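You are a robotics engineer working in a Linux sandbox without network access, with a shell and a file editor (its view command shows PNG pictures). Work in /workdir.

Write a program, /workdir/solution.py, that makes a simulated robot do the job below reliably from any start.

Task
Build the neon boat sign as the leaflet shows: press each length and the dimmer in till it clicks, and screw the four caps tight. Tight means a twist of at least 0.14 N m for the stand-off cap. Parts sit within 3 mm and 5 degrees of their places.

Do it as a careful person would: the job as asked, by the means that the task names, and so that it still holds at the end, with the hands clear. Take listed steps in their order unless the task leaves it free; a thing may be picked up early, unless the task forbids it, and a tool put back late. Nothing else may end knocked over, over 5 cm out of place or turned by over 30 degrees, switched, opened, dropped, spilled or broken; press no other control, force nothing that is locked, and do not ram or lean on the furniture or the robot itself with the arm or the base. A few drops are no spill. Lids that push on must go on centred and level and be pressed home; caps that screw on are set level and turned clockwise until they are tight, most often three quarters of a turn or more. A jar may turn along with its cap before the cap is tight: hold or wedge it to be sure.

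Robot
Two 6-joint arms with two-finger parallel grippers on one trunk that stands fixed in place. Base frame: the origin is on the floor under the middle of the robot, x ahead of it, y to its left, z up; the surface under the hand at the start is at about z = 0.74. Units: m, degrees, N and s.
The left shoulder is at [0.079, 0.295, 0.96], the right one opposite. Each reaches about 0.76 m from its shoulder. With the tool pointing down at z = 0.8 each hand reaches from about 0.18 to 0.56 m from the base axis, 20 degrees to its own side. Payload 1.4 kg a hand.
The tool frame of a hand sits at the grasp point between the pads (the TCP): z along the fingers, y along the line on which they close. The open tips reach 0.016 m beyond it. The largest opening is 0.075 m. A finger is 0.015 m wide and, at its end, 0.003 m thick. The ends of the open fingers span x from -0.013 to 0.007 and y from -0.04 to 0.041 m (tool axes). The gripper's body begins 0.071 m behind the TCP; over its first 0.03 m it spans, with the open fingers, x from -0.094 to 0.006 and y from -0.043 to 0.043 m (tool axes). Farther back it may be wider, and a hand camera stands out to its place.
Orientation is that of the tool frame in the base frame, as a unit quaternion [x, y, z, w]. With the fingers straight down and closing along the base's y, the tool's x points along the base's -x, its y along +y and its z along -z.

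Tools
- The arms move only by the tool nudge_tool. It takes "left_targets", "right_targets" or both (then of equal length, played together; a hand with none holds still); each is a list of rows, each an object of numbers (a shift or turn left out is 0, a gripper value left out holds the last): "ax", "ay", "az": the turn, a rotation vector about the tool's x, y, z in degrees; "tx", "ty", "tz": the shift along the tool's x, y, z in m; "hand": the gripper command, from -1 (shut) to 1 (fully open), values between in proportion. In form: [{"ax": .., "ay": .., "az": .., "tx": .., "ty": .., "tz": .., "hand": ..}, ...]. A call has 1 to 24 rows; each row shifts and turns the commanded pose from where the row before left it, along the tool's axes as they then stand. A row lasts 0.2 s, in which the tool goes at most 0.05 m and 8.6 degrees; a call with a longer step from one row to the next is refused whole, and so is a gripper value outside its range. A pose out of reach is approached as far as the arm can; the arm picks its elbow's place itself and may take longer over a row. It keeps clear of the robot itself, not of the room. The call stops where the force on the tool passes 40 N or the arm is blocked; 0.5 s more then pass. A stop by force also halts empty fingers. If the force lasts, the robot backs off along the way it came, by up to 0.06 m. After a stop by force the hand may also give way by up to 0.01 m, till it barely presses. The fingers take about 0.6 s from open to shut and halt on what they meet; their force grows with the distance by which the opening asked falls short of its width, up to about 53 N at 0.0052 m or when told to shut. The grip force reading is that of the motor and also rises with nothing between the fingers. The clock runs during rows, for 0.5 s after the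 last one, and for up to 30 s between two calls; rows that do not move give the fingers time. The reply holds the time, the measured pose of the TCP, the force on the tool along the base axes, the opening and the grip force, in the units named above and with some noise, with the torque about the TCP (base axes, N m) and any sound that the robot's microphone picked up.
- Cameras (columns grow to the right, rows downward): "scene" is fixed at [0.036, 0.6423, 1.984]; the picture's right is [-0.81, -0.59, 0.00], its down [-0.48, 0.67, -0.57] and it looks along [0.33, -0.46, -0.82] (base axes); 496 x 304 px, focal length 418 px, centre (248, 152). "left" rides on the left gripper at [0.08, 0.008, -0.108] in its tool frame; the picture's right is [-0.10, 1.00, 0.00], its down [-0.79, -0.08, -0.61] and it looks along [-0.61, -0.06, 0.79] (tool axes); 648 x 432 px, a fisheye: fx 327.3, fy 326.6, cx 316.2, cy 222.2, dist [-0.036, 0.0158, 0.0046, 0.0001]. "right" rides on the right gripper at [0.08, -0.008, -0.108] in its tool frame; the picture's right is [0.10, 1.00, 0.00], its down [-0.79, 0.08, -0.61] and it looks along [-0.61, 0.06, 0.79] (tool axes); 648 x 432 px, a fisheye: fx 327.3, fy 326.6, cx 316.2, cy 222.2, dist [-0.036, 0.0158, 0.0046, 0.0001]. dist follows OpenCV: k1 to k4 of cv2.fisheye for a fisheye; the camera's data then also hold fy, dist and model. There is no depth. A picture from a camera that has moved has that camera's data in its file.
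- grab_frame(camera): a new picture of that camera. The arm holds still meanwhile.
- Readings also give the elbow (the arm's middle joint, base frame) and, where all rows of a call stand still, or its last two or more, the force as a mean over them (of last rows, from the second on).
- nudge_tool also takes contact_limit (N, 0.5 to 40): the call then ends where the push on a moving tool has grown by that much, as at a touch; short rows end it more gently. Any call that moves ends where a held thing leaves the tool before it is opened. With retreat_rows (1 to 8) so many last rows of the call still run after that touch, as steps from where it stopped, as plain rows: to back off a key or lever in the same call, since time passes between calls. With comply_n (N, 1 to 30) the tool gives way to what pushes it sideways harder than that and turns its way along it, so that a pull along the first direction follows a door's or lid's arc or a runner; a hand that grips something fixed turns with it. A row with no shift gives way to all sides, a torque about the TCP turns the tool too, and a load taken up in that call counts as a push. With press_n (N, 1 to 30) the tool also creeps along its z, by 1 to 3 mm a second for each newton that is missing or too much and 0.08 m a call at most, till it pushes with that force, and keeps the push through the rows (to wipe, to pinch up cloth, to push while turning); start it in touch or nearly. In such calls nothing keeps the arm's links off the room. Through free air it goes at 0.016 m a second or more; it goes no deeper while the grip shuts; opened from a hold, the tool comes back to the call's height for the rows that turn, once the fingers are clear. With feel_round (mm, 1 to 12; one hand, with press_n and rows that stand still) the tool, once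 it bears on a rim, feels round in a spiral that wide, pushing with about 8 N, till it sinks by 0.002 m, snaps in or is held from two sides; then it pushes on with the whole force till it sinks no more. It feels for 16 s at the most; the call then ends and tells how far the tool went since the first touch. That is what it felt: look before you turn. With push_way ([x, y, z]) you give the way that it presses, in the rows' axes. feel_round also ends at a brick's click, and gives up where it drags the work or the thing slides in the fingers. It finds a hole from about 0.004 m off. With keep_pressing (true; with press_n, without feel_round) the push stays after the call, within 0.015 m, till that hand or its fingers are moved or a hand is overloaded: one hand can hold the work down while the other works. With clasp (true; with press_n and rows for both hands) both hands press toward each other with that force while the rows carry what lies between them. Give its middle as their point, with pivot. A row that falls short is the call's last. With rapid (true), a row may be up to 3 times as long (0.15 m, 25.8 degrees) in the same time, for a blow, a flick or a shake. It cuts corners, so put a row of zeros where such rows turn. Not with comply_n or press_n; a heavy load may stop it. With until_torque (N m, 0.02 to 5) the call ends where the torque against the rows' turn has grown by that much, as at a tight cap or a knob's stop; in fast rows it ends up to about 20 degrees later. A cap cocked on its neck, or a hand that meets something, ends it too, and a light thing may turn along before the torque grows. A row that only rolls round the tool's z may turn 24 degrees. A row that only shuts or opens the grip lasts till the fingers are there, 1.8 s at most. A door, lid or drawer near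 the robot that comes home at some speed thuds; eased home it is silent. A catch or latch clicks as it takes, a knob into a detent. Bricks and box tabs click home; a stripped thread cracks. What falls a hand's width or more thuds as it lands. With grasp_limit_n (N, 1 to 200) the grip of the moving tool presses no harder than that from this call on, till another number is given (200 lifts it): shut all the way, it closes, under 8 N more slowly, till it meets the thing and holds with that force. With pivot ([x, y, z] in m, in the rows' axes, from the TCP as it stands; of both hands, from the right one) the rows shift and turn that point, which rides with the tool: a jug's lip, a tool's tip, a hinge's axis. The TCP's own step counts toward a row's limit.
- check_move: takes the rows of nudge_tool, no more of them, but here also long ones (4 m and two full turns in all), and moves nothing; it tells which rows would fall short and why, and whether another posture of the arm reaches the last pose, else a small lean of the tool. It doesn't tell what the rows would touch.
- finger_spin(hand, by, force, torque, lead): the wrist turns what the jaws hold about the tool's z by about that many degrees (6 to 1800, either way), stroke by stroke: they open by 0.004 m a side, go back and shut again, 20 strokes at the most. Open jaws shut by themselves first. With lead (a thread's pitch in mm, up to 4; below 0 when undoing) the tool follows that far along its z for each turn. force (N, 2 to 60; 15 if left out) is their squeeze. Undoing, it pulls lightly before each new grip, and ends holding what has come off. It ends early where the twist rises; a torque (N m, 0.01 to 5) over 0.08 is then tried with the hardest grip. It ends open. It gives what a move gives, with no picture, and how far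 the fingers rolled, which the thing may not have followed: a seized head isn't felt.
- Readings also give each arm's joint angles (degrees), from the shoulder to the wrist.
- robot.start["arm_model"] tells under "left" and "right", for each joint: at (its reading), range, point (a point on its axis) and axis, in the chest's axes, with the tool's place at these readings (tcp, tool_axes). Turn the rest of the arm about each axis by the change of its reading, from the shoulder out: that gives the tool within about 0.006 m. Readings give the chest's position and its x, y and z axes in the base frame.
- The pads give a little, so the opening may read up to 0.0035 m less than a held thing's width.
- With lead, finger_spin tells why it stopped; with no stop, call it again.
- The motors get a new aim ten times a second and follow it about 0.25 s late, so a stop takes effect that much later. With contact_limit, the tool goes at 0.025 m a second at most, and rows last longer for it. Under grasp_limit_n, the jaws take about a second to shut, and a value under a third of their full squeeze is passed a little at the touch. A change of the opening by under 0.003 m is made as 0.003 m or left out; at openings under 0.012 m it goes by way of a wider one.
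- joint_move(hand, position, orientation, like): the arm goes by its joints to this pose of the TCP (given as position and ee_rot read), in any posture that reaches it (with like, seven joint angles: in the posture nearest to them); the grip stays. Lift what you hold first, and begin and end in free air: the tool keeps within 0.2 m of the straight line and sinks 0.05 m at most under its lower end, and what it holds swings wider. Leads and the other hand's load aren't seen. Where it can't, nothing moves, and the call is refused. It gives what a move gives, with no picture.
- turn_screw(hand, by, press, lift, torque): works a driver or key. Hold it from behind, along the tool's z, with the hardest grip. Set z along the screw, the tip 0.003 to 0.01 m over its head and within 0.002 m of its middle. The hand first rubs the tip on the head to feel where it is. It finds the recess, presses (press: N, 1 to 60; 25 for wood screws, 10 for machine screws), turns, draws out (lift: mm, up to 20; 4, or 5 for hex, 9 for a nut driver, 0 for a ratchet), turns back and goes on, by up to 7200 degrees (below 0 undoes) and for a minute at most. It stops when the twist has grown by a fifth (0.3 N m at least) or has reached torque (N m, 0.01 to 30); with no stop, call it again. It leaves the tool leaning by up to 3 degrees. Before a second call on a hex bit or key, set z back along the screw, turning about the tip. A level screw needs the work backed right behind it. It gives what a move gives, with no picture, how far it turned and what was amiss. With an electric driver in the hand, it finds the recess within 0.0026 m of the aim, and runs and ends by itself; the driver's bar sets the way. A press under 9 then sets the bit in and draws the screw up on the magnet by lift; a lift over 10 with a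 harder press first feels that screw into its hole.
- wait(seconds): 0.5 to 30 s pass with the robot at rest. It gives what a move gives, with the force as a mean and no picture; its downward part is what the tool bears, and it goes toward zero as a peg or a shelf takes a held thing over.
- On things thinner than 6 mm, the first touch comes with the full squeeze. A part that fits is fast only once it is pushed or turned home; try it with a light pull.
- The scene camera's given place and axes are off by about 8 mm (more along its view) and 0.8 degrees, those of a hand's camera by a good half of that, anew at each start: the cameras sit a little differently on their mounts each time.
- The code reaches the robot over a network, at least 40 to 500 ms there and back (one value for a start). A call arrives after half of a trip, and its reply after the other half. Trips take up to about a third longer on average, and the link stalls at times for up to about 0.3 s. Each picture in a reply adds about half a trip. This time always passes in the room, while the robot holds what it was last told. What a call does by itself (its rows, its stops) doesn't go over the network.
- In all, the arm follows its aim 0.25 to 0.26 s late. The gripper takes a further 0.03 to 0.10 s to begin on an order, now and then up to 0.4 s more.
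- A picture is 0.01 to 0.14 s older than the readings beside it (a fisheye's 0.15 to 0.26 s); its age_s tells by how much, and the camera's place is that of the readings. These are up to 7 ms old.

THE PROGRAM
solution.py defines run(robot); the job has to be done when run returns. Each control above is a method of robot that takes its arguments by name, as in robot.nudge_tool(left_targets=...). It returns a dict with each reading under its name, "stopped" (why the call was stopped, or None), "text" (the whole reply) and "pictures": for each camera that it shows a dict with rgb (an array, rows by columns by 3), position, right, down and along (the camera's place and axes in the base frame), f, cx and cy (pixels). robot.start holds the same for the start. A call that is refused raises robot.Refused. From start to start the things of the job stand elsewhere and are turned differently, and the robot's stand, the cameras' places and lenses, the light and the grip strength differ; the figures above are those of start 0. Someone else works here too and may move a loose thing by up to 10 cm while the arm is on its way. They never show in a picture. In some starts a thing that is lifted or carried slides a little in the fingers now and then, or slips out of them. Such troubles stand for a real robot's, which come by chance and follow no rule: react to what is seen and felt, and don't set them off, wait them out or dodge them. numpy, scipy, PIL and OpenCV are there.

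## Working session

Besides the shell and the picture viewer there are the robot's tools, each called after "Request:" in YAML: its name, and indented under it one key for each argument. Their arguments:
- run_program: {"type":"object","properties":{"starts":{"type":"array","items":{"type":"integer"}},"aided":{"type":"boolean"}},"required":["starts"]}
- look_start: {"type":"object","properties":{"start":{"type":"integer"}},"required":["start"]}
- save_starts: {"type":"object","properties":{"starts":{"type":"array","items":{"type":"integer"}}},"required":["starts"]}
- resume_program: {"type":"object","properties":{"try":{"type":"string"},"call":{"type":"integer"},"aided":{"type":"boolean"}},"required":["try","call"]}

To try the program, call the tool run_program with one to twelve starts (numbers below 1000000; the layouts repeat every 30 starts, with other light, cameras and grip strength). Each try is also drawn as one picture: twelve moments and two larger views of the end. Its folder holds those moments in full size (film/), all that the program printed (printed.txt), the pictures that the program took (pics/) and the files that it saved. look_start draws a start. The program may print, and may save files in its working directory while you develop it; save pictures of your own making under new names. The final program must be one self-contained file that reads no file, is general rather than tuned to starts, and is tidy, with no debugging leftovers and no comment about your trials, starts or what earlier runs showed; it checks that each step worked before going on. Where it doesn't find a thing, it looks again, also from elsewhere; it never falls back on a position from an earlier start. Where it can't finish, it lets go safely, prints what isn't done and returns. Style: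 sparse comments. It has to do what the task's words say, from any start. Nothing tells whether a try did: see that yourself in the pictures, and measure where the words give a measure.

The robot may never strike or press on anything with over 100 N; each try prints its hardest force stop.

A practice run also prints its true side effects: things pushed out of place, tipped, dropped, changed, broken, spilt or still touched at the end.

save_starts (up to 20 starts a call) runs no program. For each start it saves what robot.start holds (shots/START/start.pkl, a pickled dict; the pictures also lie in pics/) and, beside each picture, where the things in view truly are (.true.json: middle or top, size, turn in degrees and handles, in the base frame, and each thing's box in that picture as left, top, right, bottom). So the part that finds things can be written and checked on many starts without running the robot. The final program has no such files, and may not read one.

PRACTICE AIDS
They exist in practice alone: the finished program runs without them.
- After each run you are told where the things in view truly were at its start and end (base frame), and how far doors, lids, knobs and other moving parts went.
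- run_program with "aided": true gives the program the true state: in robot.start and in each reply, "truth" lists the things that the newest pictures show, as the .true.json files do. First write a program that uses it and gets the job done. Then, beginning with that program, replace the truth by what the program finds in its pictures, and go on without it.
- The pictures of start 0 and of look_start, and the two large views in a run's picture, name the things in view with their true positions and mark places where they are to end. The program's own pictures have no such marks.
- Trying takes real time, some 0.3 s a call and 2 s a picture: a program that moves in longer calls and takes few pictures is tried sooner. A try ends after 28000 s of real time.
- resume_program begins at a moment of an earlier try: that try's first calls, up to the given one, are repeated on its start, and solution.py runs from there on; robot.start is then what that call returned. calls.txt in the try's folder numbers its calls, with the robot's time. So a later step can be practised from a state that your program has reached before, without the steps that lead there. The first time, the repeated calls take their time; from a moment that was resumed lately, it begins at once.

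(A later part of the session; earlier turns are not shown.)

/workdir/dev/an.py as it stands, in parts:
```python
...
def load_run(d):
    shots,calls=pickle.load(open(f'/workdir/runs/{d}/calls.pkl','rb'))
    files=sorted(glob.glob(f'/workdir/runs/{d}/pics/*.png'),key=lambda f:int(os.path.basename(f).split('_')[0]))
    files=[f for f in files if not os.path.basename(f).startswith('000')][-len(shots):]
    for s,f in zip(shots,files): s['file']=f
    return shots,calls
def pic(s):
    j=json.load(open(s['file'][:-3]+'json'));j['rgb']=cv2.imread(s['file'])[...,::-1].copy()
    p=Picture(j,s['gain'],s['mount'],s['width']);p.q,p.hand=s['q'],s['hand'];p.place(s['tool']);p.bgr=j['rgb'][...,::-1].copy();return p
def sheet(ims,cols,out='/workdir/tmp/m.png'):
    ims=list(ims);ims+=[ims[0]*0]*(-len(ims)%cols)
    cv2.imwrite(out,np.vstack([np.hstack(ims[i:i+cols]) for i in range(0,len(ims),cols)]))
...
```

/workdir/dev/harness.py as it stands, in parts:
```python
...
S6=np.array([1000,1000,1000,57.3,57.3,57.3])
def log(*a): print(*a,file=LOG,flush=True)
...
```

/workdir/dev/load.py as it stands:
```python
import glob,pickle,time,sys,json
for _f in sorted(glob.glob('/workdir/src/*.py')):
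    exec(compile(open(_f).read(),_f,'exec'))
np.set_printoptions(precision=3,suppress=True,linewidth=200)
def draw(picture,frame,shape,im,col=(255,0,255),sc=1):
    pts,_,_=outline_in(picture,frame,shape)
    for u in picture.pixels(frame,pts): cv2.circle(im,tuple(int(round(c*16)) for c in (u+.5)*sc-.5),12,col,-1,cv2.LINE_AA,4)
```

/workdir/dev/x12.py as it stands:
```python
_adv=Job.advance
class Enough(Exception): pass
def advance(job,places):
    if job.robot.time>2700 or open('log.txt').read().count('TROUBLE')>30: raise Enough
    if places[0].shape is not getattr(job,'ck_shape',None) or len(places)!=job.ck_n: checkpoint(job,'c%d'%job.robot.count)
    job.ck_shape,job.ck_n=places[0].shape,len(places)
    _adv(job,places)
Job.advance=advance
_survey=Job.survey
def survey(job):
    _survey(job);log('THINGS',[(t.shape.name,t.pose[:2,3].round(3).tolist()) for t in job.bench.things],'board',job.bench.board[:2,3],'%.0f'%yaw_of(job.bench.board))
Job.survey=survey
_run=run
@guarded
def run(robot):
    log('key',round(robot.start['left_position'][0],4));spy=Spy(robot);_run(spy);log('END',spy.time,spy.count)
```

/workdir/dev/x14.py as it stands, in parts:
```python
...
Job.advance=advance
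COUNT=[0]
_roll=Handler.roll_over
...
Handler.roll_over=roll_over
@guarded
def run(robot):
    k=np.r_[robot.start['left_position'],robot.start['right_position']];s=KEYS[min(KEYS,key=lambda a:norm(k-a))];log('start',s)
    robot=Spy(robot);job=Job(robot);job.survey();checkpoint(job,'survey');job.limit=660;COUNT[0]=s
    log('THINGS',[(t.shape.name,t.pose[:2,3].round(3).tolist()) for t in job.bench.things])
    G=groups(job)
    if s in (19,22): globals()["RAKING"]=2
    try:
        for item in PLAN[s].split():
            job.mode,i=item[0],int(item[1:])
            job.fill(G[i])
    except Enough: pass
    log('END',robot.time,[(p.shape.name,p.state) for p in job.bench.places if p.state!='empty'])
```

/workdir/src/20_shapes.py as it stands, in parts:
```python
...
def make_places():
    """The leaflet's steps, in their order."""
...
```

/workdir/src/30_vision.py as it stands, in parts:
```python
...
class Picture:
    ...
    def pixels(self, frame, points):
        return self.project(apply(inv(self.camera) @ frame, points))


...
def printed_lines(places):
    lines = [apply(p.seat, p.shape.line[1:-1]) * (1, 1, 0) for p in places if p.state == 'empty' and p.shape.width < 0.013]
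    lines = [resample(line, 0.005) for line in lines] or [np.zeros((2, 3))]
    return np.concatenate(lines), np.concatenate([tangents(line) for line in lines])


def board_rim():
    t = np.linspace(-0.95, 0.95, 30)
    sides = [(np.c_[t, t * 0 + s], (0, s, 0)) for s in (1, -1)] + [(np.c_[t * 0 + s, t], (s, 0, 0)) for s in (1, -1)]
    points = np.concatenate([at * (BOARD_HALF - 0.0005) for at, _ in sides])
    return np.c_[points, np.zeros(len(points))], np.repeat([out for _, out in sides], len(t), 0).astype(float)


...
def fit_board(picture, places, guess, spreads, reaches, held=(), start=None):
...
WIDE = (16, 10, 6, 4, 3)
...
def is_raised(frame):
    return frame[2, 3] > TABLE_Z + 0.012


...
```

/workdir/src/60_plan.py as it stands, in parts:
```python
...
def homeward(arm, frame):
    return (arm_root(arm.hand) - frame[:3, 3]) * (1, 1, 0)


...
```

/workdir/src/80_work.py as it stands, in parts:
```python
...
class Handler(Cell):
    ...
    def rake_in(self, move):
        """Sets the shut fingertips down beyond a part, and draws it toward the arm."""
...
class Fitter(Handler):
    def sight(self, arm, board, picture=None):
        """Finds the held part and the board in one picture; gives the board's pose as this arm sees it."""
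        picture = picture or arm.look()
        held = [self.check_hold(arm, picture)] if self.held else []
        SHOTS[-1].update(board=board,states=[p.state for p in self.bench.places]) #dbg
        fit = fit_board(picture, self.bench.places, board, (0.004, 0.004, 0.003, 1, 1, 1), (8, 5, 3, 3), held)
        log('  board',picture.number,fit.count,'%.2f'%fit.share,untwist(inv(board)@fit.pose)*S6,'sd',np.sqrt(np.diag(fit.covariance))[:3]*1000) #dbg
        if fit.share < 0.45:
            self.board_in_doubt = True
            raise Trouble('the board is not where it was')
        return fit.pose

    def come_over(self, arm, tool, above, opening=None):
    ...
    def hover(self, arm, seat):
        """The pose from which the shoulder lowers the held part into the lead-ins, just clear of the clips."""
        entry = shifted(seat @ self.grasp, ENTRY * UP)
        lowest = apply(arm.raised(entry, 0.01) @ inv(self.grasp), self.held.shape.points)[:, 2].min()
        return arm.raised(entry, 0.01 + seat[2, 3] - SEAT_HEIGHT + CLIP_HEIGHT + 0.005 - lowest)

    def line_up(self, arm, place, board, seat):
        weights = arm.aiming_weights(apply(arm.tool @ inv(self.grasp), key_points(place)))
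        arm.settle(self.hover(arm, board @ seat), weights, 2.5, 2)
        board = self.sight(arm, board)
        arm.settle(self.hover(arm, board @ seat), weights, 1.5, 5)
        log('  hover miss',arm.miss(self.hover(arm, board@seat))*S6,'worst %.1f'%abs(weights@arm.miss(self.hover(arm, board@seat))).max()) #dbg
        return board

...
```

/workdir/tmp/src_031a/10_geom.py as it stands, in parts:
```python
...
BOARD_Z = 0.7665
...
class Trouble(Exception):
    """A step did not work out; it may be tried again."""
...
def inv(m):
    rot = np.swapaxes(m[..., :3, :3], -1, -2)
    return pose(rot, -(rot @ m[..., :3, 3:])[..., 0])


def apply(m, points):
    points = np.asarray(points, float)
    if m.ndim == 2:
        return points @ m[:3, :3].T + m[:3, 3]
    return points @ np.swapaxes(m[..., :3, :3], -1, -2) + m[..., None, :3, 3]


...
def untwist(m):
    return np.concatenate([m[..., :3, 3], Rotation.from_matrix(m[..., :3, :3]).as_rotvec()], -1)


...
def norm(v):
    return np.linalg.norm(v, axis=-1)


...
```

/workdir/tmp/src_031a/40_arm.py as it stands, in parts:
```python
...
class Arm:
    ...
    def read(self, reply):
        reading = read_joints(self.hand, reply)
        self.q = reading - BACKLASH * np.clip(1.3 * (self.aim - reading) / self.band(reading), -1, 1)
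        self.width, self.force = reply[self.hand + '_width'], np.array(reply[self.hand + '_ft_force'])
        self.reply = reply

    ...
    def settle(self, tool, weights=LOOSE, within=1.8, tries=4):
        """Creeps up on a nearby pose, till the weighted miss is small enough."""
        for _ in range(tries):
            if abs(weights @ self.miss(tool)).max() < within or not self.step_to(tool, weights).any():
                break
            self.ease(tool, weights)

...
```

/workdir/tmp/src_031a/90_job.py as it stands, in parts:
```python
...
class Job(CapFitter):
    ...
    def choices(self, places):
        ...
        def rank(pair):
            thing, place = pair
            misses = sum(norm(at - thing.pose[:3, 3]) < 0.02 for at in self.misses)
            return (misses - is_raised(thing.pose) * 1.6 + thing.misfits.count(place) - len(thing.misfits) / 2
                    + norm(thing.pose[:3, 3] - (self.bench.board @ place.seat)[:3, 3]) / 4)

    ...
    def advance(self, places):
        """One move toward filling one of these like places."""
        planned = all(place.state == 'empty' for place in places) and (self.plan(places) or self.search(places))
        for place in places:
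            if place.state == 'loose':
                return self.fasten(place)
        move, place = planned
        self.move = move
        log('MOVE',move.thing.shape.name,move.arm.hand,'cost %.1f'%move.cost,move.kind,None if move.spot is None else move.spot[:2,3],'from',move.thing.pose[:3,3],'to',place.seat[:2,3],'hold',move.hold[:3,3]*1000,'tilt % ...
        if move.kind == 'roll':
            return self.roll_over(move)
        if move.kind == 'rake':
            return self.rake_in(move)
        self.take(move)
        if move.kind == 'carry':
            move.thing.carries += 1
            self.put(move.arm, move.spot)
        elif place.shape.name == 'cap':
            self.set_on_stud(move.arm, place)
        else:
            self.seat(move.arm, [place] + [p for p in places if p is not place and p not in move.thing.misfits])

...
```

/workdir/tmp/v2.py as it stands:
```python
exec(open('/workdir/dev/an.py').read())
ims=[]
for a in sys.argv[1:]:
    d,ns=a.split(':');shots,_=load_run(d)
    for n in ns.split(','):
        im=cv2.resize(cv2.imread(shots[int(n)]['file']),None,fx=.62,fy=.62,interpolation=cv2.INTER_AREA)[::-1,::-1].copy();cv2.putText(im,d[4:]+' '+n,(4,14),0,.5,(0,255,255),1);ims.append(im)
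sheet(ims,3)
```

```bash
cd /workdir; grep -B3 "board is not where" runs/0{26,27,28,29,30}_*/log.txt | grep -E "  board|TROUBLE|MOVE|TOP" | cut -c1-200; python3 - <<'E'
import glob,re,numpy as np
s=[float(l.split()[3]) for f in glob.glob('/workdir/runs/0[23][06789]_*/log.txt') for l in open(f) if l.startswith('  board ')]
print(len(s),np.percentile(s,[0,.5,1,2,5,10,25,50]))
E
grep -h "^TROUBLE" runs/0{28,29,30}_*/log.txt | sed -E 's/the (wave|hull|deck line|mast|pennant|jib|mainsail|horizon|sun|long gleam|short gleam|gull|dimmer|cap)/the X/' | cut -c1-90 | sort | uniq -c | sort -rn
```

```text
runs/026_start22/log.txt-  board 264 17 0.04 [-2.31  1.48 -1.51  0.14  0.76 -0.56] sd [0.7  1.34 1.62]
runs/026_start22/log.txt:TROUBLE the board is not where it was 
runs/026_start22/log.txt-  board 271 24 0.06 [ 0.63  0.21 -0.17  1.37  1.25  0.48] sd [0.51 0.42 0.55]
runs/026_start22/log.txt:TROUBLE the board is not where it was 
runs/026_start22/log.txt-  board 278 50 0.17 [-0.26 -3.56 -4.36  0.26  1.02 -1.27] sd [0.21 0.54 0.83]
runs/026_start22/log.txt:TROUBLE the board is not where it was 
runs/026_start22/log.txt-  board 285 73 0.28 [ 1.55 -1.09 -3.26  0.41  0.42 -0.23] sd [0.24 0.39 0.69]
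runs/026_start22/log.txt:TROUBLE the board is not where it was 
runs/026_start22/log.txt-  board 292 54 0.18 [ 0.15 -1.87 -4.76  0.44  1.37 -0.7 ] sd [0.25 0.58 0.83]
runs/026_start22/log.txt:TROUBLE the board is not where it was 
runs/026_start22/log.txt-  board 299 44 0.16 [ 3.16  2.6  -3.42  1.27  0.45  1.22] sd [0.44 0.37 0.83]
runs/026_start22/log.txt:TROUBLE the board is not where it was 
runs/026_start22/log.txt-  board 306 47 0.19 [ 0.58 -2.24 -6.75  0.64  1.37 -0.1 ] sd [0.42 0.52 0.76]
runs/026_start22/log.txt:TROUBLE the board is not where it was 
runs/026_start22/log.txt-  board 313 54 0.14 [-0.15 -0.69  0.91  0.31  0.63  1.24] sd [0.23 0.38 0.66]
runs/026_start22/log.txt:TROUBLE the board is not where it was 
runs/026_start5/log.txt-  board 88 72 0.35 [ 0.87  0.62 -0.56 -0.22 -0.24 -0.21] sd [0.54 0.35 0.25]
runs/026_start5/log.txt:TROUBLE the board is not where it was 
runs/029_start0/log.txt-  board 40 28 0.35 [ 7.94  4.14  1.15 -0.57 -1.03  1.77] sd [0.35 0.16 0.23]
runs/029_start0/log.txt:TROUBLE the board is not where it was 
runs/029_start0/log.txt-  board 50 14 0.26 [ 0.77 -0.63  1.36 -0.95 -0.18  0.67] sd [2.19 0.47 0.53]
runs/029_start0/log.txt:TROUBLE the board is not where it was 
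runs/029_start17/log.txt-  board 55 28 0.22 [ 1.05  3.14 -2.16  0.48  0.69  0.32] sd [3.2  1.25 1.26]
runs/029_start17/log.txt:TROUBLE the board is not where it was 
runs/030_start0/log.txt-  board 40 78 0.60 [-0.19  0.29 -1.28 -0.08  0.05  0.01] sd [0.71 0.23 0.25]
runs/030_start0/log.txt-  board 41 45 0.42 [-2.6  -0.19  0.47 -0.02  0.01 -0.19] sd [0.36 0.24 0.17]
runs/030_start0/log.txt:TROUBLE the board is not where it was 
runs/030_start11/log.txt-  board 34 23 0.38 [-4.93  2.29 -4.23 -0.6   1.31 -0.01] sd [1.82 0.44 0.45]
runs/030_start11/log.txt:TROUBLE the board is not where it was 
runs/030_start11/log.txt-  board 44 9 0.12 [-2.9   1.05  1.57 -0.05  1.11 -0.11] sd [1.54 1.5  0.5 ]
runs/030_start11/log.txt:TROUBLE the board is not where it was 
runs/030_start11/log.txt-  board 54 8 0.22 [-0.68 -3.16  1.03 -0.78  0.35 -0.61] sd [1.78 0.83 0.61]
runs/030_start11/log.txt:TROUBLE the board is not where it was 
1662 [0.04    0.19915 0.4083  0.52    0.62    0.66    0.75    0.82   ]
     28 TROUBLE the X rests on another side than expected 
     15 TROUBLE the X has moved 
     15 TROUBLE the X does not lie where it was seen 
     13 TROUBLE the X does not click 
      8 TROUBLE stopped in row 5 (right hand): the arm was blocked (hand on something outside); th
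      7 TROUBLE the fingers have missed the X 
      7 TROUBLE the board is not where it was 
      3 TROUBLE the X does not lie in its place 
      2 TROUBLE a pose is out of reach 
      1 TROUBLE the X does not go into its place 
      1 TROUBLE stopped in row 7 (left hand): the arm was blocked; the commanded pose is now the m
      1 TROUBLE stopped in row 4 (right hand): the force on the tool passed its limit at 40 N (the
      1 TROUBLE stopped in row 2 (left hand): the force on the tool passed its limit at 40 N (the 
```

```bash
cd /workdir; cat > tmp/sg.py <<'E'
exec(open('/workdir/dev/an.py').read())
ims=[]
for d,n in (('029_start0',40),('029_start0',50),('029_start17',55),('030_start0',41),('030_start11',34),('030_start11',44),('030_start11',54),('026_start5',88)):
    try: shots,_=load_run(d)
    except Exception as e: print(d,e);continue
    s=shots[n];p=pic(s);places=make_places()
    for pl,st in zip(places,s['states']): pl.state=st
    held=[]
    if 'held' in s:
        sh=[pl.shape for pl in places if pl.shape.name==s['held']][0];held=[(s['tool']@inv(s['grasp']),sh)]
    out=[]
    for sp,re_ in (((0.004,0.004,0.003,1,1,1),(8,5,3,3)),((0.004,0.004,0.003,1,1,1),(16,10,6,4,3,3)),((0.008,0.008,0.005,1.5,1.5,1.5),(26,18,12,8,5,3,3))):
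        f=fit_board(p,places,s['board'],sp,re_,held);print(d,n,f.count,'%.2f'%f.share,untwist(inv(s['board'])@f.pose)*S6,'tip shift',((inv(f.pose)-inv(s['board']))@s['tool'])[:3,3]*1000);out.append(f)
    im=p.bgr.copy();lines,_=printed_lines(places)
    for fr,col in ((s['board'],(0,255,255)),(out[2].pose,(255,0,255))):
        for u in p.pixels(fr,np.r_[lines,board_rim()[0]]): cv2.circle(im,tuple(int(c) for c in u),1,col,-1)
    ims.append(cv2.resize(im[::-1,::-1],None,fx=.75,fy=.75,interpolation=cv2.INTER_AREA))
sheet(ims,3)
E
python3 tmp/sg.py
```

```text
029_start0 40 28 0.35 [ 7.94  4.14  1.15 -0.57 -1.03  1.77] tip shift [-4.27 -2.68  0.89]
029_start0 40 41 0.41 [10.29  4.19  2.64 -1.15 -1.77  1.83] tip shift [-6.22 -2.82  1.25]
029_start0 40 40 0.40 [10.46  4.19  2.66 -1.18 -1.79  1.84] tip shift [-6.37 -2.82  1.3 ]
029_start0 50 14 0.26 [ 0.77 -0.63  1.36 -0.95 -0.18  0.67] tip shift [0.53 1.02 0.6 ]
029_start0 50 12 0.23 [-0.66 -0.88  2.98 -0.64  0.09 -0.3 ] tip shift [ 0.07  0.51 -1.85]
029_start0 50 19 0.22 [30.52  2.79 -6.   -1.87 -2.09 -2.95] tip shift [-35.    -7.81  12.41]
029_start17 55 28 0.22 [ 1.05  3.14 -2.16  0.48  0.69  0.32] tip shift [-0.68 -2.71  0.7 ]
029_start17 55 99 0.82 [-3.61 -5.4  -7.57 -1.14  0.84  0.23] tip shift [3.72 5.15 9.  ]
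029_start17 55 99 0.82 [-3.57 -5.4  -7.59 -1.16  0.85  0.22] tip shift [3.66 5.13 9.04]
030_start0 41 45 0.42 [-2.6  -0.19  0.47 -0.02  0.01 -0.19] tip shift [ 2.22  0.05 -0.44]
030_start0 41 45 0.42 [-2.61 -0.2   0.47 -0.02  0.01 -0.19] tip shift [ 2.23  0.05 -0.44]
030_start0 41 31 0.29 [12.64  6.31  3.99 -1.54 -2.7   2.7 ] tip shift [-6.4  -4.54  1.35]
030_start11 34 23 0.38 [-4.93  2.29 -4.23 -0.6   1.31 -0.01] tip shift [ 4.52 -2.48  4.34]
030_start11 34 29 0.48 [ 2.69  3.98 -9.32  0.87  2.53  2.58] tip shift [ 0.97 -1.53  5.68]
030_start11 34 24 0.20 [36.67  4.85 -2.94 -4.19 -2.48  0.07] tip shift [-35.63  -6.31  13.74]
030_start11 44 9 0.12 [-2.9   1.05  1.57 -0.05  1.11 -0.11] tip shift [ 2.54 -1.1  -1.9 ]
030_start11 44 6 0.08 [3.97 2.86 0.98 0.37 1.76 0.34] tip shift [-3.69 -2.63 -2.46]
030_start11 44 21 0.26 [ -1.67 -10.77  -9.91   0.44   1.19  -1.52] tip shift [-1.62 10.27  8.56]
030_start11 54 8 0.22 [-0.68 -3.16  1.03 -0.78  0.35 -0.61] tip shift [-0.51  2.49  0.13]
030_start11 54 40 0.56 [-2.32 -4.18 -4.45 -1.2   0.27  0.04] tip shift [2.31 3.84 6.49]
030_start11 54 15 0.35 [ -8.51 -10.14  -6.78   3.13   0.7   -2.97] tip shift [2.44 8.77 0.07]
026_start5 88 72 0.36 [ 0.87  0.62 -0.56 -0.22 -0.24 -0.21] tip shift [-1.2  -0.71  1.01]
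026_start5 88 73 0.37 [ 0.86  0.65 -0.58 -0.21 -0.24 -0.23] tip shift [-1.24 -0.73  1.01]
026_start5 88 73 0.37 [ 0.82  0.71 -0.56 -0.25 -0.27 -0.25] tip shift [-1.23 -0.81  1.07]
```

View /workdir/tmp/m.png

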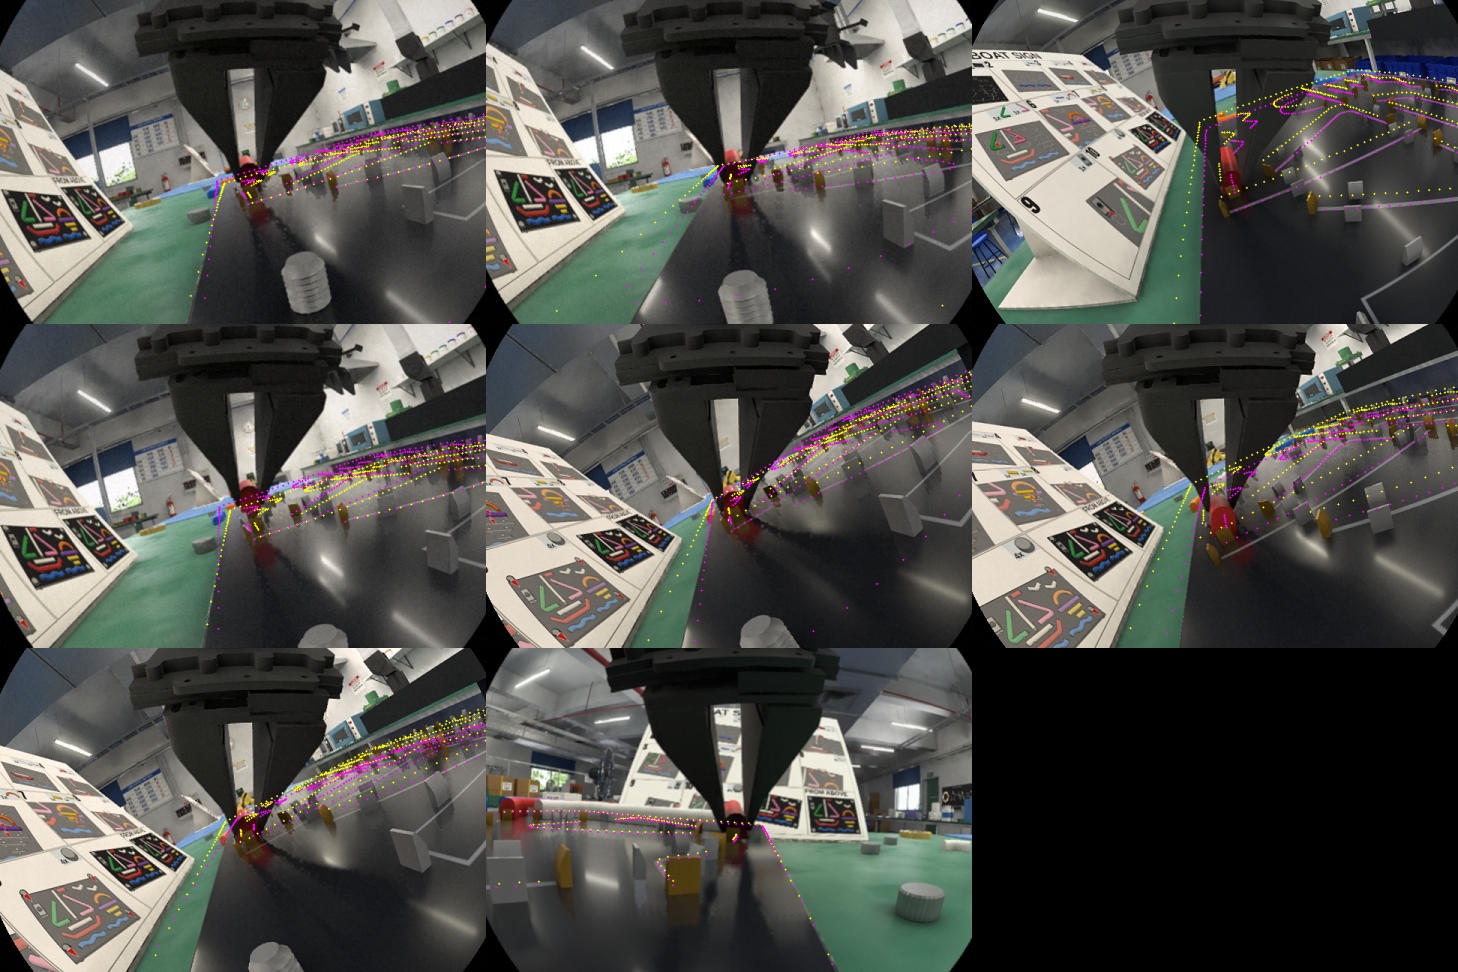

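```bash
cd /workdir; python3 - <<'E'
from dev.sub import sub
sub('/workdir/src/80_work.py',
"""    def sight(self, arm, board, picture=None):
""","""    def sight(self, arm, board, picture=None, just_seen=False):
""",
"""        fit = fit_board(picture, self.bench.places, board, (0.004, 0.004, 0.003, 1, 1, 1), (8, 5, 3, 3), held)
        log('  board',picture.number,fit.count,'%.2f'%fit.share,untwist(inv(board)@fit.pose)*S6,'sd',np.sqrt(np.diag(fit.covariance))[:3]*1000) #dbg
        if fit.share < 0.45:
            self.board_in_doubt = True
            raise Trouble('the board is not where it was')
        return fit.pose
""","""        for reaches, least in (((8, 5, 3, 3), 0.45), ((*WIDE, 3), 0.52)):
            fit = fit_board(picture, self.bench.places, board, (0.004, 0.004, 0.003, 1, 1, 1), reaches, held)
            log('  board',picture.number,fit.count,'%.2f'%fit.share,untwist(inv(board)@fit.pose)*S6,'sd',np.sqrt(np.diag(fit.covariance))[:3]*1000) #dbg
            if fit.share > least:
                return fit.pose
        if just_seen and picture.camera[2, 3] < BOARD_Z + 0.06:  # from so low it shows little
            return board
        self.board_in_doubt = True
        raise Trouble('the board is not where it was')
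""",
"""        board = self.sight(arm, board)
        arm.settle(self.hover(arm, board @ seat), weights, 1.5, 5)
""","""        board = self.sight(arm, board, just_seen=True)
        arm.settle(self.hover(arm, board @ seat), weights, 1.5, 5)
""",
"""        board = self.sight(arm, board)
        off = apply(""","""        board = self.sight(arm, board, just_seen=True)
        off = apply(""")
E
grep -B4 "does not lie where it was seen" runs/0{28,29,30}_*/log.txt | grep -E "  spot|MOVE|FOOT|ROLLVAR|touch miss|drag miss|TROUB" | cut -c1-190
```

```text
runs/029_start17/log.txt-MOVE deck line left cost 23.6 carry [0.32 0.05] from [0.72 0.17 0.74] to [-0.06 -0.04] hold [19.39 -6.16 20.46] tilt 44 t 168.1 call 95
runs/029_start17/log.txt-  spot 33 deck line 0 0.00 sd 28.3 [0. 0. 0. 0. 0. 0.]
runs/029_start17/log.txt:TROUBLE the deck line does not lie where it was seen 
runs/029_start19/log.txt-MOVE horizon right cost 12.3 carry [ 0.3  -0.02] from [ 0.73 -0.49  0.74] to [ 0.11 -0.02] hold [52.61 -4.53 19.32] tilt 51 t 210.1 call 109
runs/029_start19/log.txt-  spot 43 horizon 0 0.00 sd 28.3 [0. 0. 0. 0. 0. 0.]
runs/029_start19/log.txt:TROUBLE the horizon does not lie where it was seen 
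runs/029_start19/log.txt-MOVE horizon right cost 16.0 carry [ 0.3  -0.02] from [ 0.73 -0.49  0.74] to [ 0.11 -0.02] hold [51.94 -4.92 18.8 ] tilt 50 t 241.1 call 130
runs/029_start19/log.txt-  spot 51 horizon 0 0.00 sd 28.3 [0. 0. 0. 0. 0. 0.]
runs/029_start19/log.txt:TROUBLE the horizon does not lie where it was seen 
runs/029_start19/log.txt-MOVE horizon right cost 13.6 carry [ 0.3  -0.02] from [ 0.73 -0.5   0.74] to [ 0.11 -0.02] hold [24.61 -4.53 19.32] tilt 51 t 349.6 call 211
runs/029_start19/log.txt-  spot 82 horizon 0 0.00 sd 28.3 [0. 0. 0. 0. 0. 0.]
runs/029_start19/log.txt:TROUBLE the horizon does not lie where it was seen 
runs/029_start21/log.txt-  FOOT 34 eye [  4.94 135.56 123.28] [172.9, 192.5] False
runs/029_start21/log.txt-  spot 34 deck line 15 0.28 sd 2.9 [ -6.78   4.7    0.14   0.     0.   178.25]
runs/029_start21/log.txt:TROUBLE the deck line does not lie where it was seen 
runs/029_start22/log.txt-MOVE pennant left cost 26.9 draw None from [0.74 0.15 0.74] to [-0.03  0.11] hold [ 6.72 -8.17 26.42] tilt 55 t 135.4 call 74
runs/029_start22/log.txt-  spot 30 pennant 0 0.00 sd 28.3 [0. 0. 0. 0. 0. 0.]
runs/029_start22/log.txt:TROUBLE the pennant does not lie where it was seen 
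runs/029_start22/log.txt-MOVE pennant left cost 30.0 draw None from [0.74 0.15 0.74] to [-0.03  0.11] hold [ 6.72 -8.17 26.42] tilt 55 t 158.5 call 88
runs/029_start22/log.txt-  spot 34 pennant 0 0.00 sd 28.3 [0. 0. 0. 0. 0. 0.]
runs/029_start22/log.txt:TROUBLE the pennant does not lie where it was seen 
runs/029_start22/log.txt-MOVE pennant left cost 27.3 draw None from [0.74 0.15 0.74] to [-0.03  0.11] hold [ 6.72 -8.17 26.42] tilt 55 t 246.1 call 153
runs/029_start22/log.txt-  spot 62 pennant 0 0.00 sd 28.3 [0. 0. 0. 0. 0. 0.]
runs/029_start22/log.txt:TROUBLE the pennant does not lie where it was seen 
runs/029_start4/log.txt-  FOOT 61 eye [-20.34 154.38 161.86] [242.4, 244.4] False
runs/029_start4/log.txt-  spot 61 deck line 4 0.10 sd 3.0 [-10.23   5.57  -0.2   -0.     0.   167.89]
runs/029_start4/log.txt:TROUBLE the deck line does not lie where it was seen 
runs/029_start7/log.txt-  FOOT 66 eye [  0.14 123.94 140.98] [280.0, 288.0] False
runs/029_start7/log.txt-  spot 66 horizon 0 0.00 sd 28.3 [  0.     0.     0.     0.     0.   180.01]
runs/029_start7/log.txt:TROUBLE the horizon does not lie where it was seen 
runs/029_start8/log.txt-MOVE wave right cost 2.0 seat None from [ 0.31 -0.57  0.74] to [-0.07 -0.11] hold [ 5.81  3.06 18.51] tilt 41 t 147.3 call 91
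runs/029_start8/log.txt-  spot 37 wave 0 0.00 sd 28.3 [0. 0. 0. 0. 0. 0.]
runs/029_start8/log.txt:TROUBLE the wave does not lie where it was seen 
runs/030_start26/log.txt-MOVE dimmer left cost 12.9 carry [0.44 0.43] from [0.66 0.05 0.74] to [-0.15  0.06] hold [ 1.52 14.06 23.33] tilt 41 t 299.9 call 139
runs/030_start26/log.txt-  spot 48 dimmer 11 0.25 sd 3.0 [ -1.56 -10.01  -4.03   0.     0.    13.81]
runs/030_start26/log.txt:TROUBLE the dimmer does not lie where it was seen 
runs/030_start4/log.txt-  FOOT 75 eye [-27.98 151.38 158.67] [219.4, 214.3] False
runs/030_start4/log.txt-  spot 75 deck line 7 0.19 sd 3.0 [ -7.05   3.13  -0.1    0.     0.   174.95]
runs/030_start4/log.txt:TROUBLE the deck line does not lie where it was seen 
runs/030_start4/log.txt-  FOOT 94 eye [-209.73 -153.85   66.75] [54.3, 40.8] False
runs/030_start4/log.txt-  spot 94 short gleam 23 0.74 sd 7.6 [ -6.93   3.84  -0.69   0.02   0.01 156.19]
runs/030_start4/log.txt:TROUBLE the short gleam does not lie where it was seen 
runs/030_start5/log.txt-  ROLLVAR 1 long gleam left pitch 0 roll -8
runs/030_start5/log.txt-  spot 60 long gleam 0 0.00 sd 28.3 [0. 0. 0. 0. 0. 0.]
runs/030_start5/log.txt:TROUBLE the long gleam does not lie where it was seen 
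```

```bash
cd /workdir; grep -A14 "FOOT 94" runs/030_start4/log.txt | cut -c1-200; grep THINGS runs/030_start4/log.txt; python3 tmp/v2.py 030_start4:94,95,96; cat dev/x14.py | head -3; cat dev/build.py
```

```text
  FOOT 94 eye [-209.73 -153.85   66.75] [54.3, 40.8] False
  crease 0.58
  spot 94 short gleam 23 0.74 sd 7.6 [ -6.93   3.84  -0.69   0.02   0.01 156.19]
TROUBLE the short gleam does not lie where it was seen 
checkpoint c301 call 301 t 567.1
  FOOT 95 eye [ -22.04 -119.6   133.57] [1.2, 11.6] False
  crease 0.36
  spot 95 short gleam 35 1.00 sd 1.3 [  0.11  -0.36  -0.87  -0.02  -0.01 179.63]
MOVE short gleam left cost 0.2 roll None from [0.31 0.46 0.74] to [ 0.11 -0.08] hold [-6.4  -0.71 28.75] tilt 8 t 575.4 call 304
  ROLLVAR 2 short gleam left pitch 0 roll 8
  overlook slant 21 tilt 0 back 0.09 cost 0.1
  ways [53.2, 9.8, 6.0]
  spot 96 short gleam 35 1.00 sd 0.8 [  -1.16    0.04   -0.25    0.      0.01 -179.96]
  close 28 0.97 [ 1.03 -0.67 -0.18  0.04 -0.02 -0.31] open 0.013 z -1.0
  touch miss [ 0.31  0.18 -0.84] F [-0.4 -2.   6.2]
THINGS [('short gleam', [0.315, 0.464]), ('mainsail', [0.598, 0.462]), ('deck line', [0.63, -0.112]), ('deck line', [0.5, 0.258]), ('dimmer', [0.439, 0.484]), ('pennant', [0.393, 0.423]), ('long gleam', [0.502, 0.423]), ('hull', [0.334, 0.287]), ('mast', [0.394, 0.237]), ('jib', [0.632, 0.234]), ('wave', [0.315, -0.534]), ('gull', [0.413, -0.57]), ('cap', [0.466, -0.425]), ('cap', [0.57, -0.38]), ('horizon', [0.533, -0.492]), ('short gleam', [0.832, -0.562]), ('cap', [0.427, -0.291]), ('wave', [0.348, -0.364]), ('gull', [0.302, -0.178]), ('cap', [0.788, -0.27]), ('deck line', [0.762, -0.226])]
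class Enough(Exception): pass
KEYS={}
for _s in range(40):
import sys,glob
s='\n\n'.join(open(f).read().rstrip()+'\n' for f in sorted(glob.glob('/workdir/src/*.py')))
if not sys.argv[1:]: s=''.join(l for l in s.splitlines(True) if not l.rstrip().endswith('#dbg'))
for f in sys.argv[1:]: s+='\n\n'+open(f).read()
open('/workdir/solution.py','w').write(s);compile(s,'s','exec');print(len(s.splitlines()),'lines')
```

View /workdir/tmp/m.png

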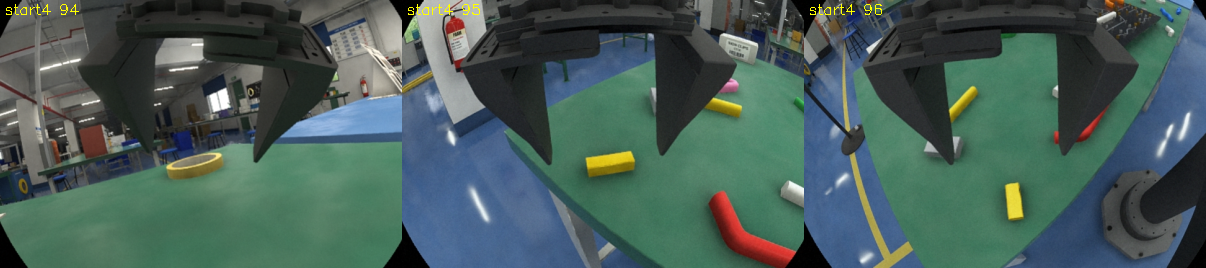

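```bash
cd /workdir; python3 - <<'E'
from dev.sub import sub
sub('/workdir/src/90_job.py',
"""            return (misses - is_raised(thing.pose) * 1.6 + thing.misfits.count(place) - len(thing.misfits) / 2
""","""            beyond_reach = all(norm(homeward(arm, thing.pose)) > 0.75 for arm in self.arms.values())
            return (misses + 2 * beyond_reach - is_raised(thing.pose) * 1.6 + thing.misfits.count(place) - len(thing.misfits) / 2
""")
s=open('/workdir/dev/x14.py').read()
a=s.index('COUNT=[0]');b=s.index('@guarded')
s=s[:a]+s[b:]
s=s.replace(";COUNT[0]=s","").replace("    if s in (19,22): globals()[\"RAKING\"]=2\n","")
import re
a=s.index("R=' r2");b=s.index('_adv=')
s=s[:a]+"PLAN={0:'n3 n4 n10 n12',4:'n3 n4 n10 n11',7:'n3 n4 n10 n11',11:'n3 n4 n10 n11',13:'n3 n4 n10 n12',17:'n3 n4 n7 n2',19:'n7 n3 n4 n10',22:'n3 n4 n10 n12',26:'n12 n3 n4 n9',15:'n8 n3 n4 n10',20:'n8 n10 n3 n4',16:'n9 n10 n11 n4'}\n"+s[b:]
open('/workdir/dev/x14.py','w').write(s)
E
cat dev/x14.py; sed -n 1,400p dev/mock.py | head -60; (time OMP_NUM_THREADS=1 timeout 560 python3 dev/mock.py 22 ) 2>&1 | tail -5 & (OMP_NUM_THREADS=1 timeout 560 python3 dev/mock.py 11 troubles 2>&1 | tail -5); wait
```

```text
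class Enough(Exception): pass
KEYS={}
for _s in range(40):
    _d=pickle.load(open('/workdir/shots/%d/start.pkl'%_s,'rb'));KEYS[(*np.round(_d['left_position'],4),*np.round(_d['right_position'],4))]=_s
del _d
PLAN={0:'n3 n4 n10 n12',4:'n3 n4 n10 n11',7:'n3 n4 n10 n11',11:'n3 n4 n10 n11',13:'n3 n4 n10 n12',17:'n3 n4 n7 n2',19:'n7 n3 n4 n10',22:'n3 n4 n10 n12',26:'n12 n3 n4 n9',15:'n8 n3 n4 n10',20:'n8 n10 n3 n4',16:'n9 n10 n11 n4'}
_adv=Job.advance
def advance(job,places):
    if job.robot.time>job.limit or open('log.txt').read().count('TROUBLE')>14: raise Enough
    if job.mode=='r' and all(t.shape is t.shape.upright for t in job.bench.things if t.shape.upright is places[0].shape): raise Lost('rolled')
    checkpoint(job,'c%d'%job.robot.count)
    _adv(job,places)
Job.advance=advance
@guarded
def run(robot):
    k=np.r_[robot.start['left_position'],robot.start['right_position']];s=KEYS[min(KEYS,key=lambda a:norm(k-a))];log('start',s)
    robot=Spy(robot);job=Job(robot);job.survey();checkpoint(job,'survey');job.limit=660
    log('THINGS',[(t.shape.name,t.pose[:2,3].round(3).tolist()) for t in job.bench.things])
    G=groups(job)
    try:
        for item in PLAN[s].split():
            job.mode,i=item[0],int(item[1:])
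            job.fill(G[i])
    except Enough: pass
    log('END',robot.time,[(p.shape.name,p.state) for p in job.bench.places if p.state!='empty'])
# crude stand-in for the robot: play-operator joints, flat-shaded pictures, height-only contact.  usage: mock.py START [troubles]
import os,sys,time as _t
exec(open('/workdir/dev/plantest.py').read().split("if __name__")[0])
RGB=dict(red=(200,40,40),orange=(240,140,30),yellow=(235,220,60),green=(40,200,60),blue=(30,110,230),purple=(140,60,200),pink=(240,130,190),white=(230,230,230),grey=(130,130,132),steel=(150,150,152))
class Mock:
    class Refused(Exception): pass
    def __init__(s,start,trouble=0):
        s.start=pickle.load(open(f'/workdir/shots/{start%40}/start.pkl','rb'));s.t=0;s.rng=np.random.default_rng(start);s.trouble=trouble
        b,_=setup(start%40);s.board=b.board;s.things=b.things;s.places=b.places
        s.q={h:read_joints(h,s.start) for h in SIDE};s.aim={h:v.copy() for h,v in s.q.items()};s.w={h:.075 for h in SIDE};s.F={h:np.zeros(3) for h in SIDE}
        s.err={h:ERROR_MEAN+ERROR_SPREAD*s.rng.normal(size=18)*.6 for h in SIDE};s.held={};s.text='';s.fixed=[];s.rays={};s.stopped=None;s.turned={}
        s.tex=np.full((1080,1440,3),45,np.uint8)
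        for p in s.places[:14]: cv2.polylines(s.tex,[np.int32((apply(p.seat,p.shape.line)[:,:2]+BOARD_HALF)*4000*16)],False,(150,150,150),11,cv2.LINE_AA,4)
    def tool(s,h,q=None):
        q=s.q[h] if q is None else q;return true_tool(h,s.err[h],q+sag(h,q))
    def reply(s):
        r=dict(time_s=s.t,stopped=s.stopped,text=s.text,pictures={});s.text='';s.stopped=None
        for h,q in s.q.items():
            q=q+BACKLASH*np.clip(s.aim[h]-q,-1,1);side=SIDE[h];r[h+'_joint angles']=[-side*q[0],q[1],0,q[2]+90,q[3],side*q[4]+90,-side*q[5]]
            r[h+'_position']=forward(h,q)[:3,3];r[h+'_width']=s.w[h];r[h+'_ft_force']=s.F[h];r[h+'_moment']=[0,0,0];r[h+'_grip_force']=0
        return r
    def seat_of(s,t,frame):
        for p in s.places:
            if p.shape is t.shape:
                for a in p.shape.turns if t.shape.name!='cap' else [yaw_of(inv(s.board@p.seat)@frame)]:
                    f=s.board@p.seat@pose(turn(2,a))
                    if norm((apply(frame,t.shape.line)-apply(f,t.shape.line))[:,:2]).max()<.0028: return f
    def floor(s,pts): return np.where((abs(apply(inv(s.board),pts)[:,:2])-BOARD_HALF).max(1)<0,BOARD_Z,TABLE_Z)
    def gap(s,h,q):
        T=s.tool(h,q);pts=apply(T,fingers(s.w[h])[::3]);g=(pts[:,2]-s.floor(pts)).min();s.on=None
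        for t in s.things:
            if t is s.held.get(h,[0])[0]:
                f=T@s.held[h][1];pts=apply(f,t.shape.points[::3]);fl=s.floor(pts);seat=s.seat_of(t,f)
                if fl.max()>.75 and seat is not None: e=apply(f,t.shape.line)[:,2].mean()-BOARD_Z-.003
                else: e=(pts[:,2]-fl-.0085*(fl>.75)).min()
                if e<g: g=e;s.on=(t,seat)
            elif h not in s.held and t.pose[2,3]>.76:
                tip=apply(T,(0,s.w[h]/2+.001,.016))
                if norm((apply(t.pose,t.shape.line)-tip)[:,:2]).min()<.004: g=tip[2]-t.pose[2,3]-.015;s.on=(t,s.seat_of(t,t.pose))
        return g
    def go(s,h,aim):
        assert np.isfinite(aim).all(),'row out of reach'
        lag=(aim+s.aim[h])/2;s.aim[h]=aim;b=np.array([.5,.1+.15*abs(weight_torque(h,s.q[h])[1]),1.15,1.15,1.1,.85])+s.rng.normal(size=6)*.05;q=np.clip(s.q[h],lag-BIAS-b,lag-BIAS+b);s.F[h]=np.zeros(3)
        if not getattr(s,'free',0) and s.tool(h,q)[2,3]<.9 and s.gap(h,q)<-1e-5 and s.gap(h,q)<s.gap(h,s.q[h]):
            J=jacobian(h,s.q[h])[:3];tau=(s.q[h]-q)*STIFFNESS;s.F[h]=np.linalg.lstsq(J.T,tau,rcond=None)[0];F=s.F[h];lo,hi=s.q[h],q
            for _ in range(6):
                mid=(lo+hi)/2
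                if s.gap(h,mid)<0: hi=mid
                else: lo=mid
            q=lo;s.gap(h,hi)
            if s.on and s.on[1] is not None and F[2]>20 and s.on[0] not in s.fixed and s.on[0].shape.name!='cap': s.fixed.append(s.on[0]);s.text+='heard: snap'
        s.q[h]=q
        if h in s.held:
            t=s.held[h][0];t.pose=s.tool(h)@s.held[h][1]
            if t.pose[2,3]>.8 and s.rng.random()<.004*s.trouble: print('  [slips out]',t.shape.name,s.t);s.drop(h);s.w[h]=0
            elif t.pose[2,3]>.8 and s.rng.random()<.01*s.trouble: print('  [slides]',t.shape.name,s.t);s.held[h]=(t,twist(np.array([.003,0,.002,0,.1,0])*s.rng.normal(size=6))@s.held[h][1])
    def drop(s,h):
        t=s.held.pop(h)[0];seat=s.seat_of(t,t.pose)
        if seat is not None and t.pose[2,3]<BOARD_Z+.011: t.pose=seat;return
        f=t.pose@(np.eye(4) if t.shape is t.shape.upright else pose(turn(0,90),(0,.0075,.006)));up=t.shape.upright;z=s.floor(f[None,:3,3])[0];z+=.0085*(z>.75)
Traceback (most recent call last):
  File "/workdir/dev/mock.py", line 117, in <module>
    os.makedirs('/workdir/tmp/m'+sys.argv[1],exist_ok=True);os.chdir('/workdir/tmp/m'+sys.argv[1]);m=Mock(int(sys.argv[1]),float(sys.argv[2]) if sys.argv[2:] else 0)
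                                                                                                                           ~~~~~^^^^^^^^^^^^^
ValueError: could not convert string to float: 'troubles'
t 673 cpu 90 fixed 0 MB 234

real	1m31.801s
user	1m23.548s
sys	0m2.718s
```

```bash
cd /workdir; grep -E "^(MOVE|TROUBLE|TOP|LOST|END|Trace|  File|\w+Error)" tmp/m22/log.txt | cut -c1-170 | head -50; tail -12 dev/mock.py
```

```text
MOVE pennant left cost 8.7 carry [ 0.3  -0.02] from [0.74 0.15 0.74] to [-0.03  0.11] hold [ 2.31 -7.44 19.71] tilt 50 t 96.20000000000053 call 54
TROUBLE the fingers have missed the pennant 
MOVE pennant left cost 7.9 rake [ 0.01 -0.05] from [0.74 0.15 0.74] to [-0.03  0.11] hold [19.54 21.57 17.07] tilt 51 t 111.80000000000064 call 64
MOVE pennant left cost 7.8 rake [ 0.01 -0.05] from [0.74 0.15 0.74] to [-0.03  0.11] hold [19.42 21.6  17.07] tilt 51 t 140.60000000000034 call 78
MOVE pennant left cost 10.3 carry [ 0.3  -0.02] from [0.74 0.15 0.74] to [-0.03  0.11] hold [ 2.31 -7.44 19.71] tilt 50 t 171.59999999999928 call 92
TROUBLE the fingers have missed the pennant 
MOVE pennant left cost 8.0 rake [ 0.01 -0.05] from [0.74 0.15 0.74] to [-0.03  0.11] hold [19.48 21.59 17.07] tilt 51 t 187.3999999999989 call 102
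MOVE pennant left cost 7.8 rake [ 0.01 -0.05] from [0.74 0.15 0.74] to [-0.03  0.11] hold [19.45 21.59 17.07] tilt 51 t 216.19999999999797 call 116
MOVE pennant left cost 7.8 rake [ 0.01 -0.05] from [0.74 0.15 0.74] to [-0.03  0.11] hold [19.46 21.59 17.07] tilt 51 t 246.59999999999695 call 130
MOVE pennant left cost 7.8 rake [ 0.01 -0.05] from [0.74 0.15 0.74] to [-0.03  0.11] hold [19.41 21.6  17.07] tilt 51 t 277.5999999999958 call 144
MOVE pennant left cost 7.8 rake [ 0.01 -0.05] from [0.74 0.15 0.74] to [-0.03  0.11] hold [19.41 21.6  17.07] tilt 51 t 308.5999999999946 call 158
MOVE pennant left cost 7.8 rake [ 0.01 -0.05] from [0.74 0.15 0.74] to [-0.03  0.11] hold [19.4  21.6  17.07] tilt 51 t 339.59999999999343 call 172
MOVE pennant left cost 7.8 rake [ 0.01 -0.05] from [0.74 0.15 0.74] to [-0.03  0.11] hold [19.44 21.59 17.07] tilt 51 t 370.59999999999224 call 186
MOVE pennant left cost 7.8 rake [ 0.01 -0.05] from [0.74 0.15 0.74] to [-0.03  0.11] hold [19.35 21.62 17.07] tilt 51 t 400.9999999999911 call 200
MOVE pennant left cost 7.8 rake [ 0.01 -0.05] from [0.74 0.15 0.74] to [-0.03  0.11] hold [19.39 21.61 17.07] tilt 51 t 431.9999999999899 call 214
MOVE pennant left cost 7.8 rake [ 0.01 -0.05] from [0.74 0.15 0.74] to [-0.03  0.11] hold [19.36 21.61 17.07] tilt 51 t 462.9999999999887 call 228
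MOVE pennant left cost 7.8 rake [ 0.01 -0.05] from [0.74 0.15 0.74] to [-0.03  0.11] hold [19.36 21.62 17.07] tilt 51 t 493.9999999999875 call 242
MOVE pennant left cost 7.8 rake [ 0.01 -0.05] from [0.74 0.15 0.74] to [-0.03  0.11] hold [19.44 21.59 17.07] tilt 51 t 524.9999999999886 call 256
MOVE pennant left cost 7.8 rake [ 0.01 -0.05] from [0.74 0.15 0.74] to [-0.03  0.11] hold [19.39 21.61 17.07] tilt 51 t 555.9999999999928 call 270
MOVE pennant left cost 7.8 rake [ 0.01 -0.05] from [0.74 0.15 0.74] to [-0.03  0.11] hold [19.4  21.6  17.07] tilt 51 t 586.999999999997 call 284
MOVE pennant left cost 7.8 rake [ 0.01 -0.05] from [0.74 0.15 0.74] to [-0.03  0.11] hold [19.38 21.61 17.07] tilt 51 t 618.0000000000013 call 298
MOVE pennant left cost 7.8 rake [ 0.01 -0.05] from [0.74 0.15 0.74] to [-0.03  0.11] hold [19.46 21.59 17.07] tilt 51 t 649.0000000000055 call 312
END 673.4000000000085 []
                for pair in zip(r,r[1:]): fill(np.concatenate(pair),(115,118,116) if t.shape.name=='cap' else RGB[t.shape.colour])
                if t.shape.name=='cap': fill(r[-1],RGB['steel'])
        for c,side in zip(FINGER_CORNERS,(SIDE[camera],-SIDE[camera])):
            c=finger(np.r_[c,[(-.05,.01,-.06)]],side,s.w[camera])
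            for idx in ([0,1,2,5,4],[2,3,6,5]): fill(P.pixels(P.tool,c[idx]),(25,25,28))
        shot['rgb']=cv2.resize(im,None,fx=.5,fy=.5,interpolation=cv2.INTER_AREA);s.t+=.4;s.n=getattr(s,'n',0)+1
        if os.environ.get('PICS'): cv2.imwrite('mock%03d.png'%(s.n-1),shot['rgb'][...,::-1])
        r=s.reply();r['pictures']={camera:shot};return r
if __name__=='__main__':
    os.makedirs('/workdir/tmp/m'+sys.argv[1],exist_ok=True);os.chdir('/workdir/tmp/m'+sys.argv[1]);m=Mock(int(sys.argv[1]),float(sys.argv[2]) if sys.argv[2:] else 0)
    import types;sol=types.ModuleType('sol');sys.modules['sol']=sol;exec(compile(open('/workdir/solution.py').read(),'/workdir/solution.py','exec'),sol.__dict__)
    t0=_t.time();sol.run(m);print('t %.0f cpu %.0f fixed %d MB %d'%(m.t,_t.time()-t0,len(m.fixed),__import__('resource').getrusage(0).ru_maxrss/1000))
```

```bash
cd /workdir; python3 - <<'E'
from dev.sub import sub
sub('/workdir/src/90_job.py',
"""        if move.kind == 'rake':
            return self.rake_in(move)
""","""        if move.kind == 'rake':
            self.failed.append(move)  # if it takes another, that had better be a different one
            return self.rake_in(move)
""")
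E
python3 dev/build.py dev/harness.py dev/x12.py; (OMP_NUM_THREADS=1 timeout 560 python3 dev/mock.py 26 2>&1 | tail -5) & (OMP_NUM_THREADS=1 timeout 560 python3 dev/mock.py 11 1 2>&1 | tail -12); wait; for s in 26 11; do grep -E "^(TROUBLE|LOST|END|Trace|  File|\w+Error)" tmp/m$s/log.txt | cut -c1-170 | head -30; done
```

```text
2630 lines
  File "/workdir/solution.py", line 2537, in build
    self.fill(step)
    ~~~~~~~~~^^^^^^
  File "/workdir/solution.py", line 2508, in fill
    self.advance(unfilled)
    ~~~~~~~~~~~~^^^^^^^^^^
  File "/workdir/solution.py", line 2618, in advance
    if job.robot.time>2700 or open('log.txt').read().count('TROUBLE')>30: raise Enough
                                                                          ^^^^^^^^^^^^
sol.Enough

t 1417 cpu 187 fixed 8 MB 256
    if job.robot.time>2700 or open('log.txt').read().count('TROUBLE')>30: raise Enough
                                                                          ^^^^^^^^^^^^
sol.Enough

t 2700 cpu 496 fixed 12 MB 296
TROUBLE the wave does not click 
TROUBLE the wave does not click 
TROUBLE the hull does not click 
TROUBLE the deck line rests on another side than expected 
TROUBLE the deck line rests on another side than expected 
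TROUBLE the deck line rests on another side than expected 
TROUBLE the deck line rests on another side than expected 
TROUBLE the deck line rests on another side than expected 
TROUBLE the pennant rests on another side than expected 
TROUBLE the pennant rests on another side than expected 
TROUBLE the fingers have missed the pennant 
TROUBLE the fingers have missed the pennant 
TROUBLE the pennant rests on another side than expected 
TROUBLE the pennant does not lie where it was seen 
TROUBLE the fingers have missed the pennant 
TROUBLE the pennant rests on another side than expected 
TROUBLE the jib does not click 
TROUBLE the mainsail does not click 
TROUBLE the horizon does not click 
TROUBLE the horizon does not click 
TROUBLE the sun does not click 
TROUBLE the short gleam rests on another side than expected 
TROUBLE the short gleam rests on another side than expected 
TROUBLE the fingers have missed the short gleam 
TROUBLE the gull does not click 
TROUBLE the gull does not click 
LOST no dimmer can be found within reach
Traceback (most recent call last):
  File "/workdir/solution.py", line 2601, in run
  File "/workdir/solution.py", line 2630, in run
TROUBLE the wave has moved 
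TROUBLE the wave does not lie where it was seen 
TROUBLE the wave does not click 
TROUBLE the wave does not lie where it was seen 
TROUBLE the hull does not click 
TROUBLE the deck line does not click 
TROUBLE the deck line does not click 
TROUBLE the mast rests on another side than expected 
TROUBLE the mast rests on another side than expected 
TROUBLE the mast rests on another side than expected 
TROUBLE the mast rests on another side than expected 
TROUBLE the fingers have missed the pennant 
TROUBLE the fingers have missed the pennant 
TROUBLE the fingers have missed the pennant 
TROUBLE the fingers have missed the pennant 
TROUBLE the fingers have missed the pennant 
TROUBLE the fingers have missed the pennant 
TROUBLE the fingers have missed the pennant 
TROUBLE the fingers have missed the pennant 
TROUBLE the fingers have missed the pennant 
TROUBLE the jib does not lie where it was seen 
TROUBLE the jib does not click 
TROUBLE the mainsail does not click 
TROUBLE the mainsail does not click 
TROUBLE the mainsail does not click 
TROUBLE the mainsail does not click 
TROUBLE the mainsail does not click 
TROUBLE the mainsail does not lie in its place 
TROUBLE the horizon does not click 
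TROUBLE the horizon does not click 
```

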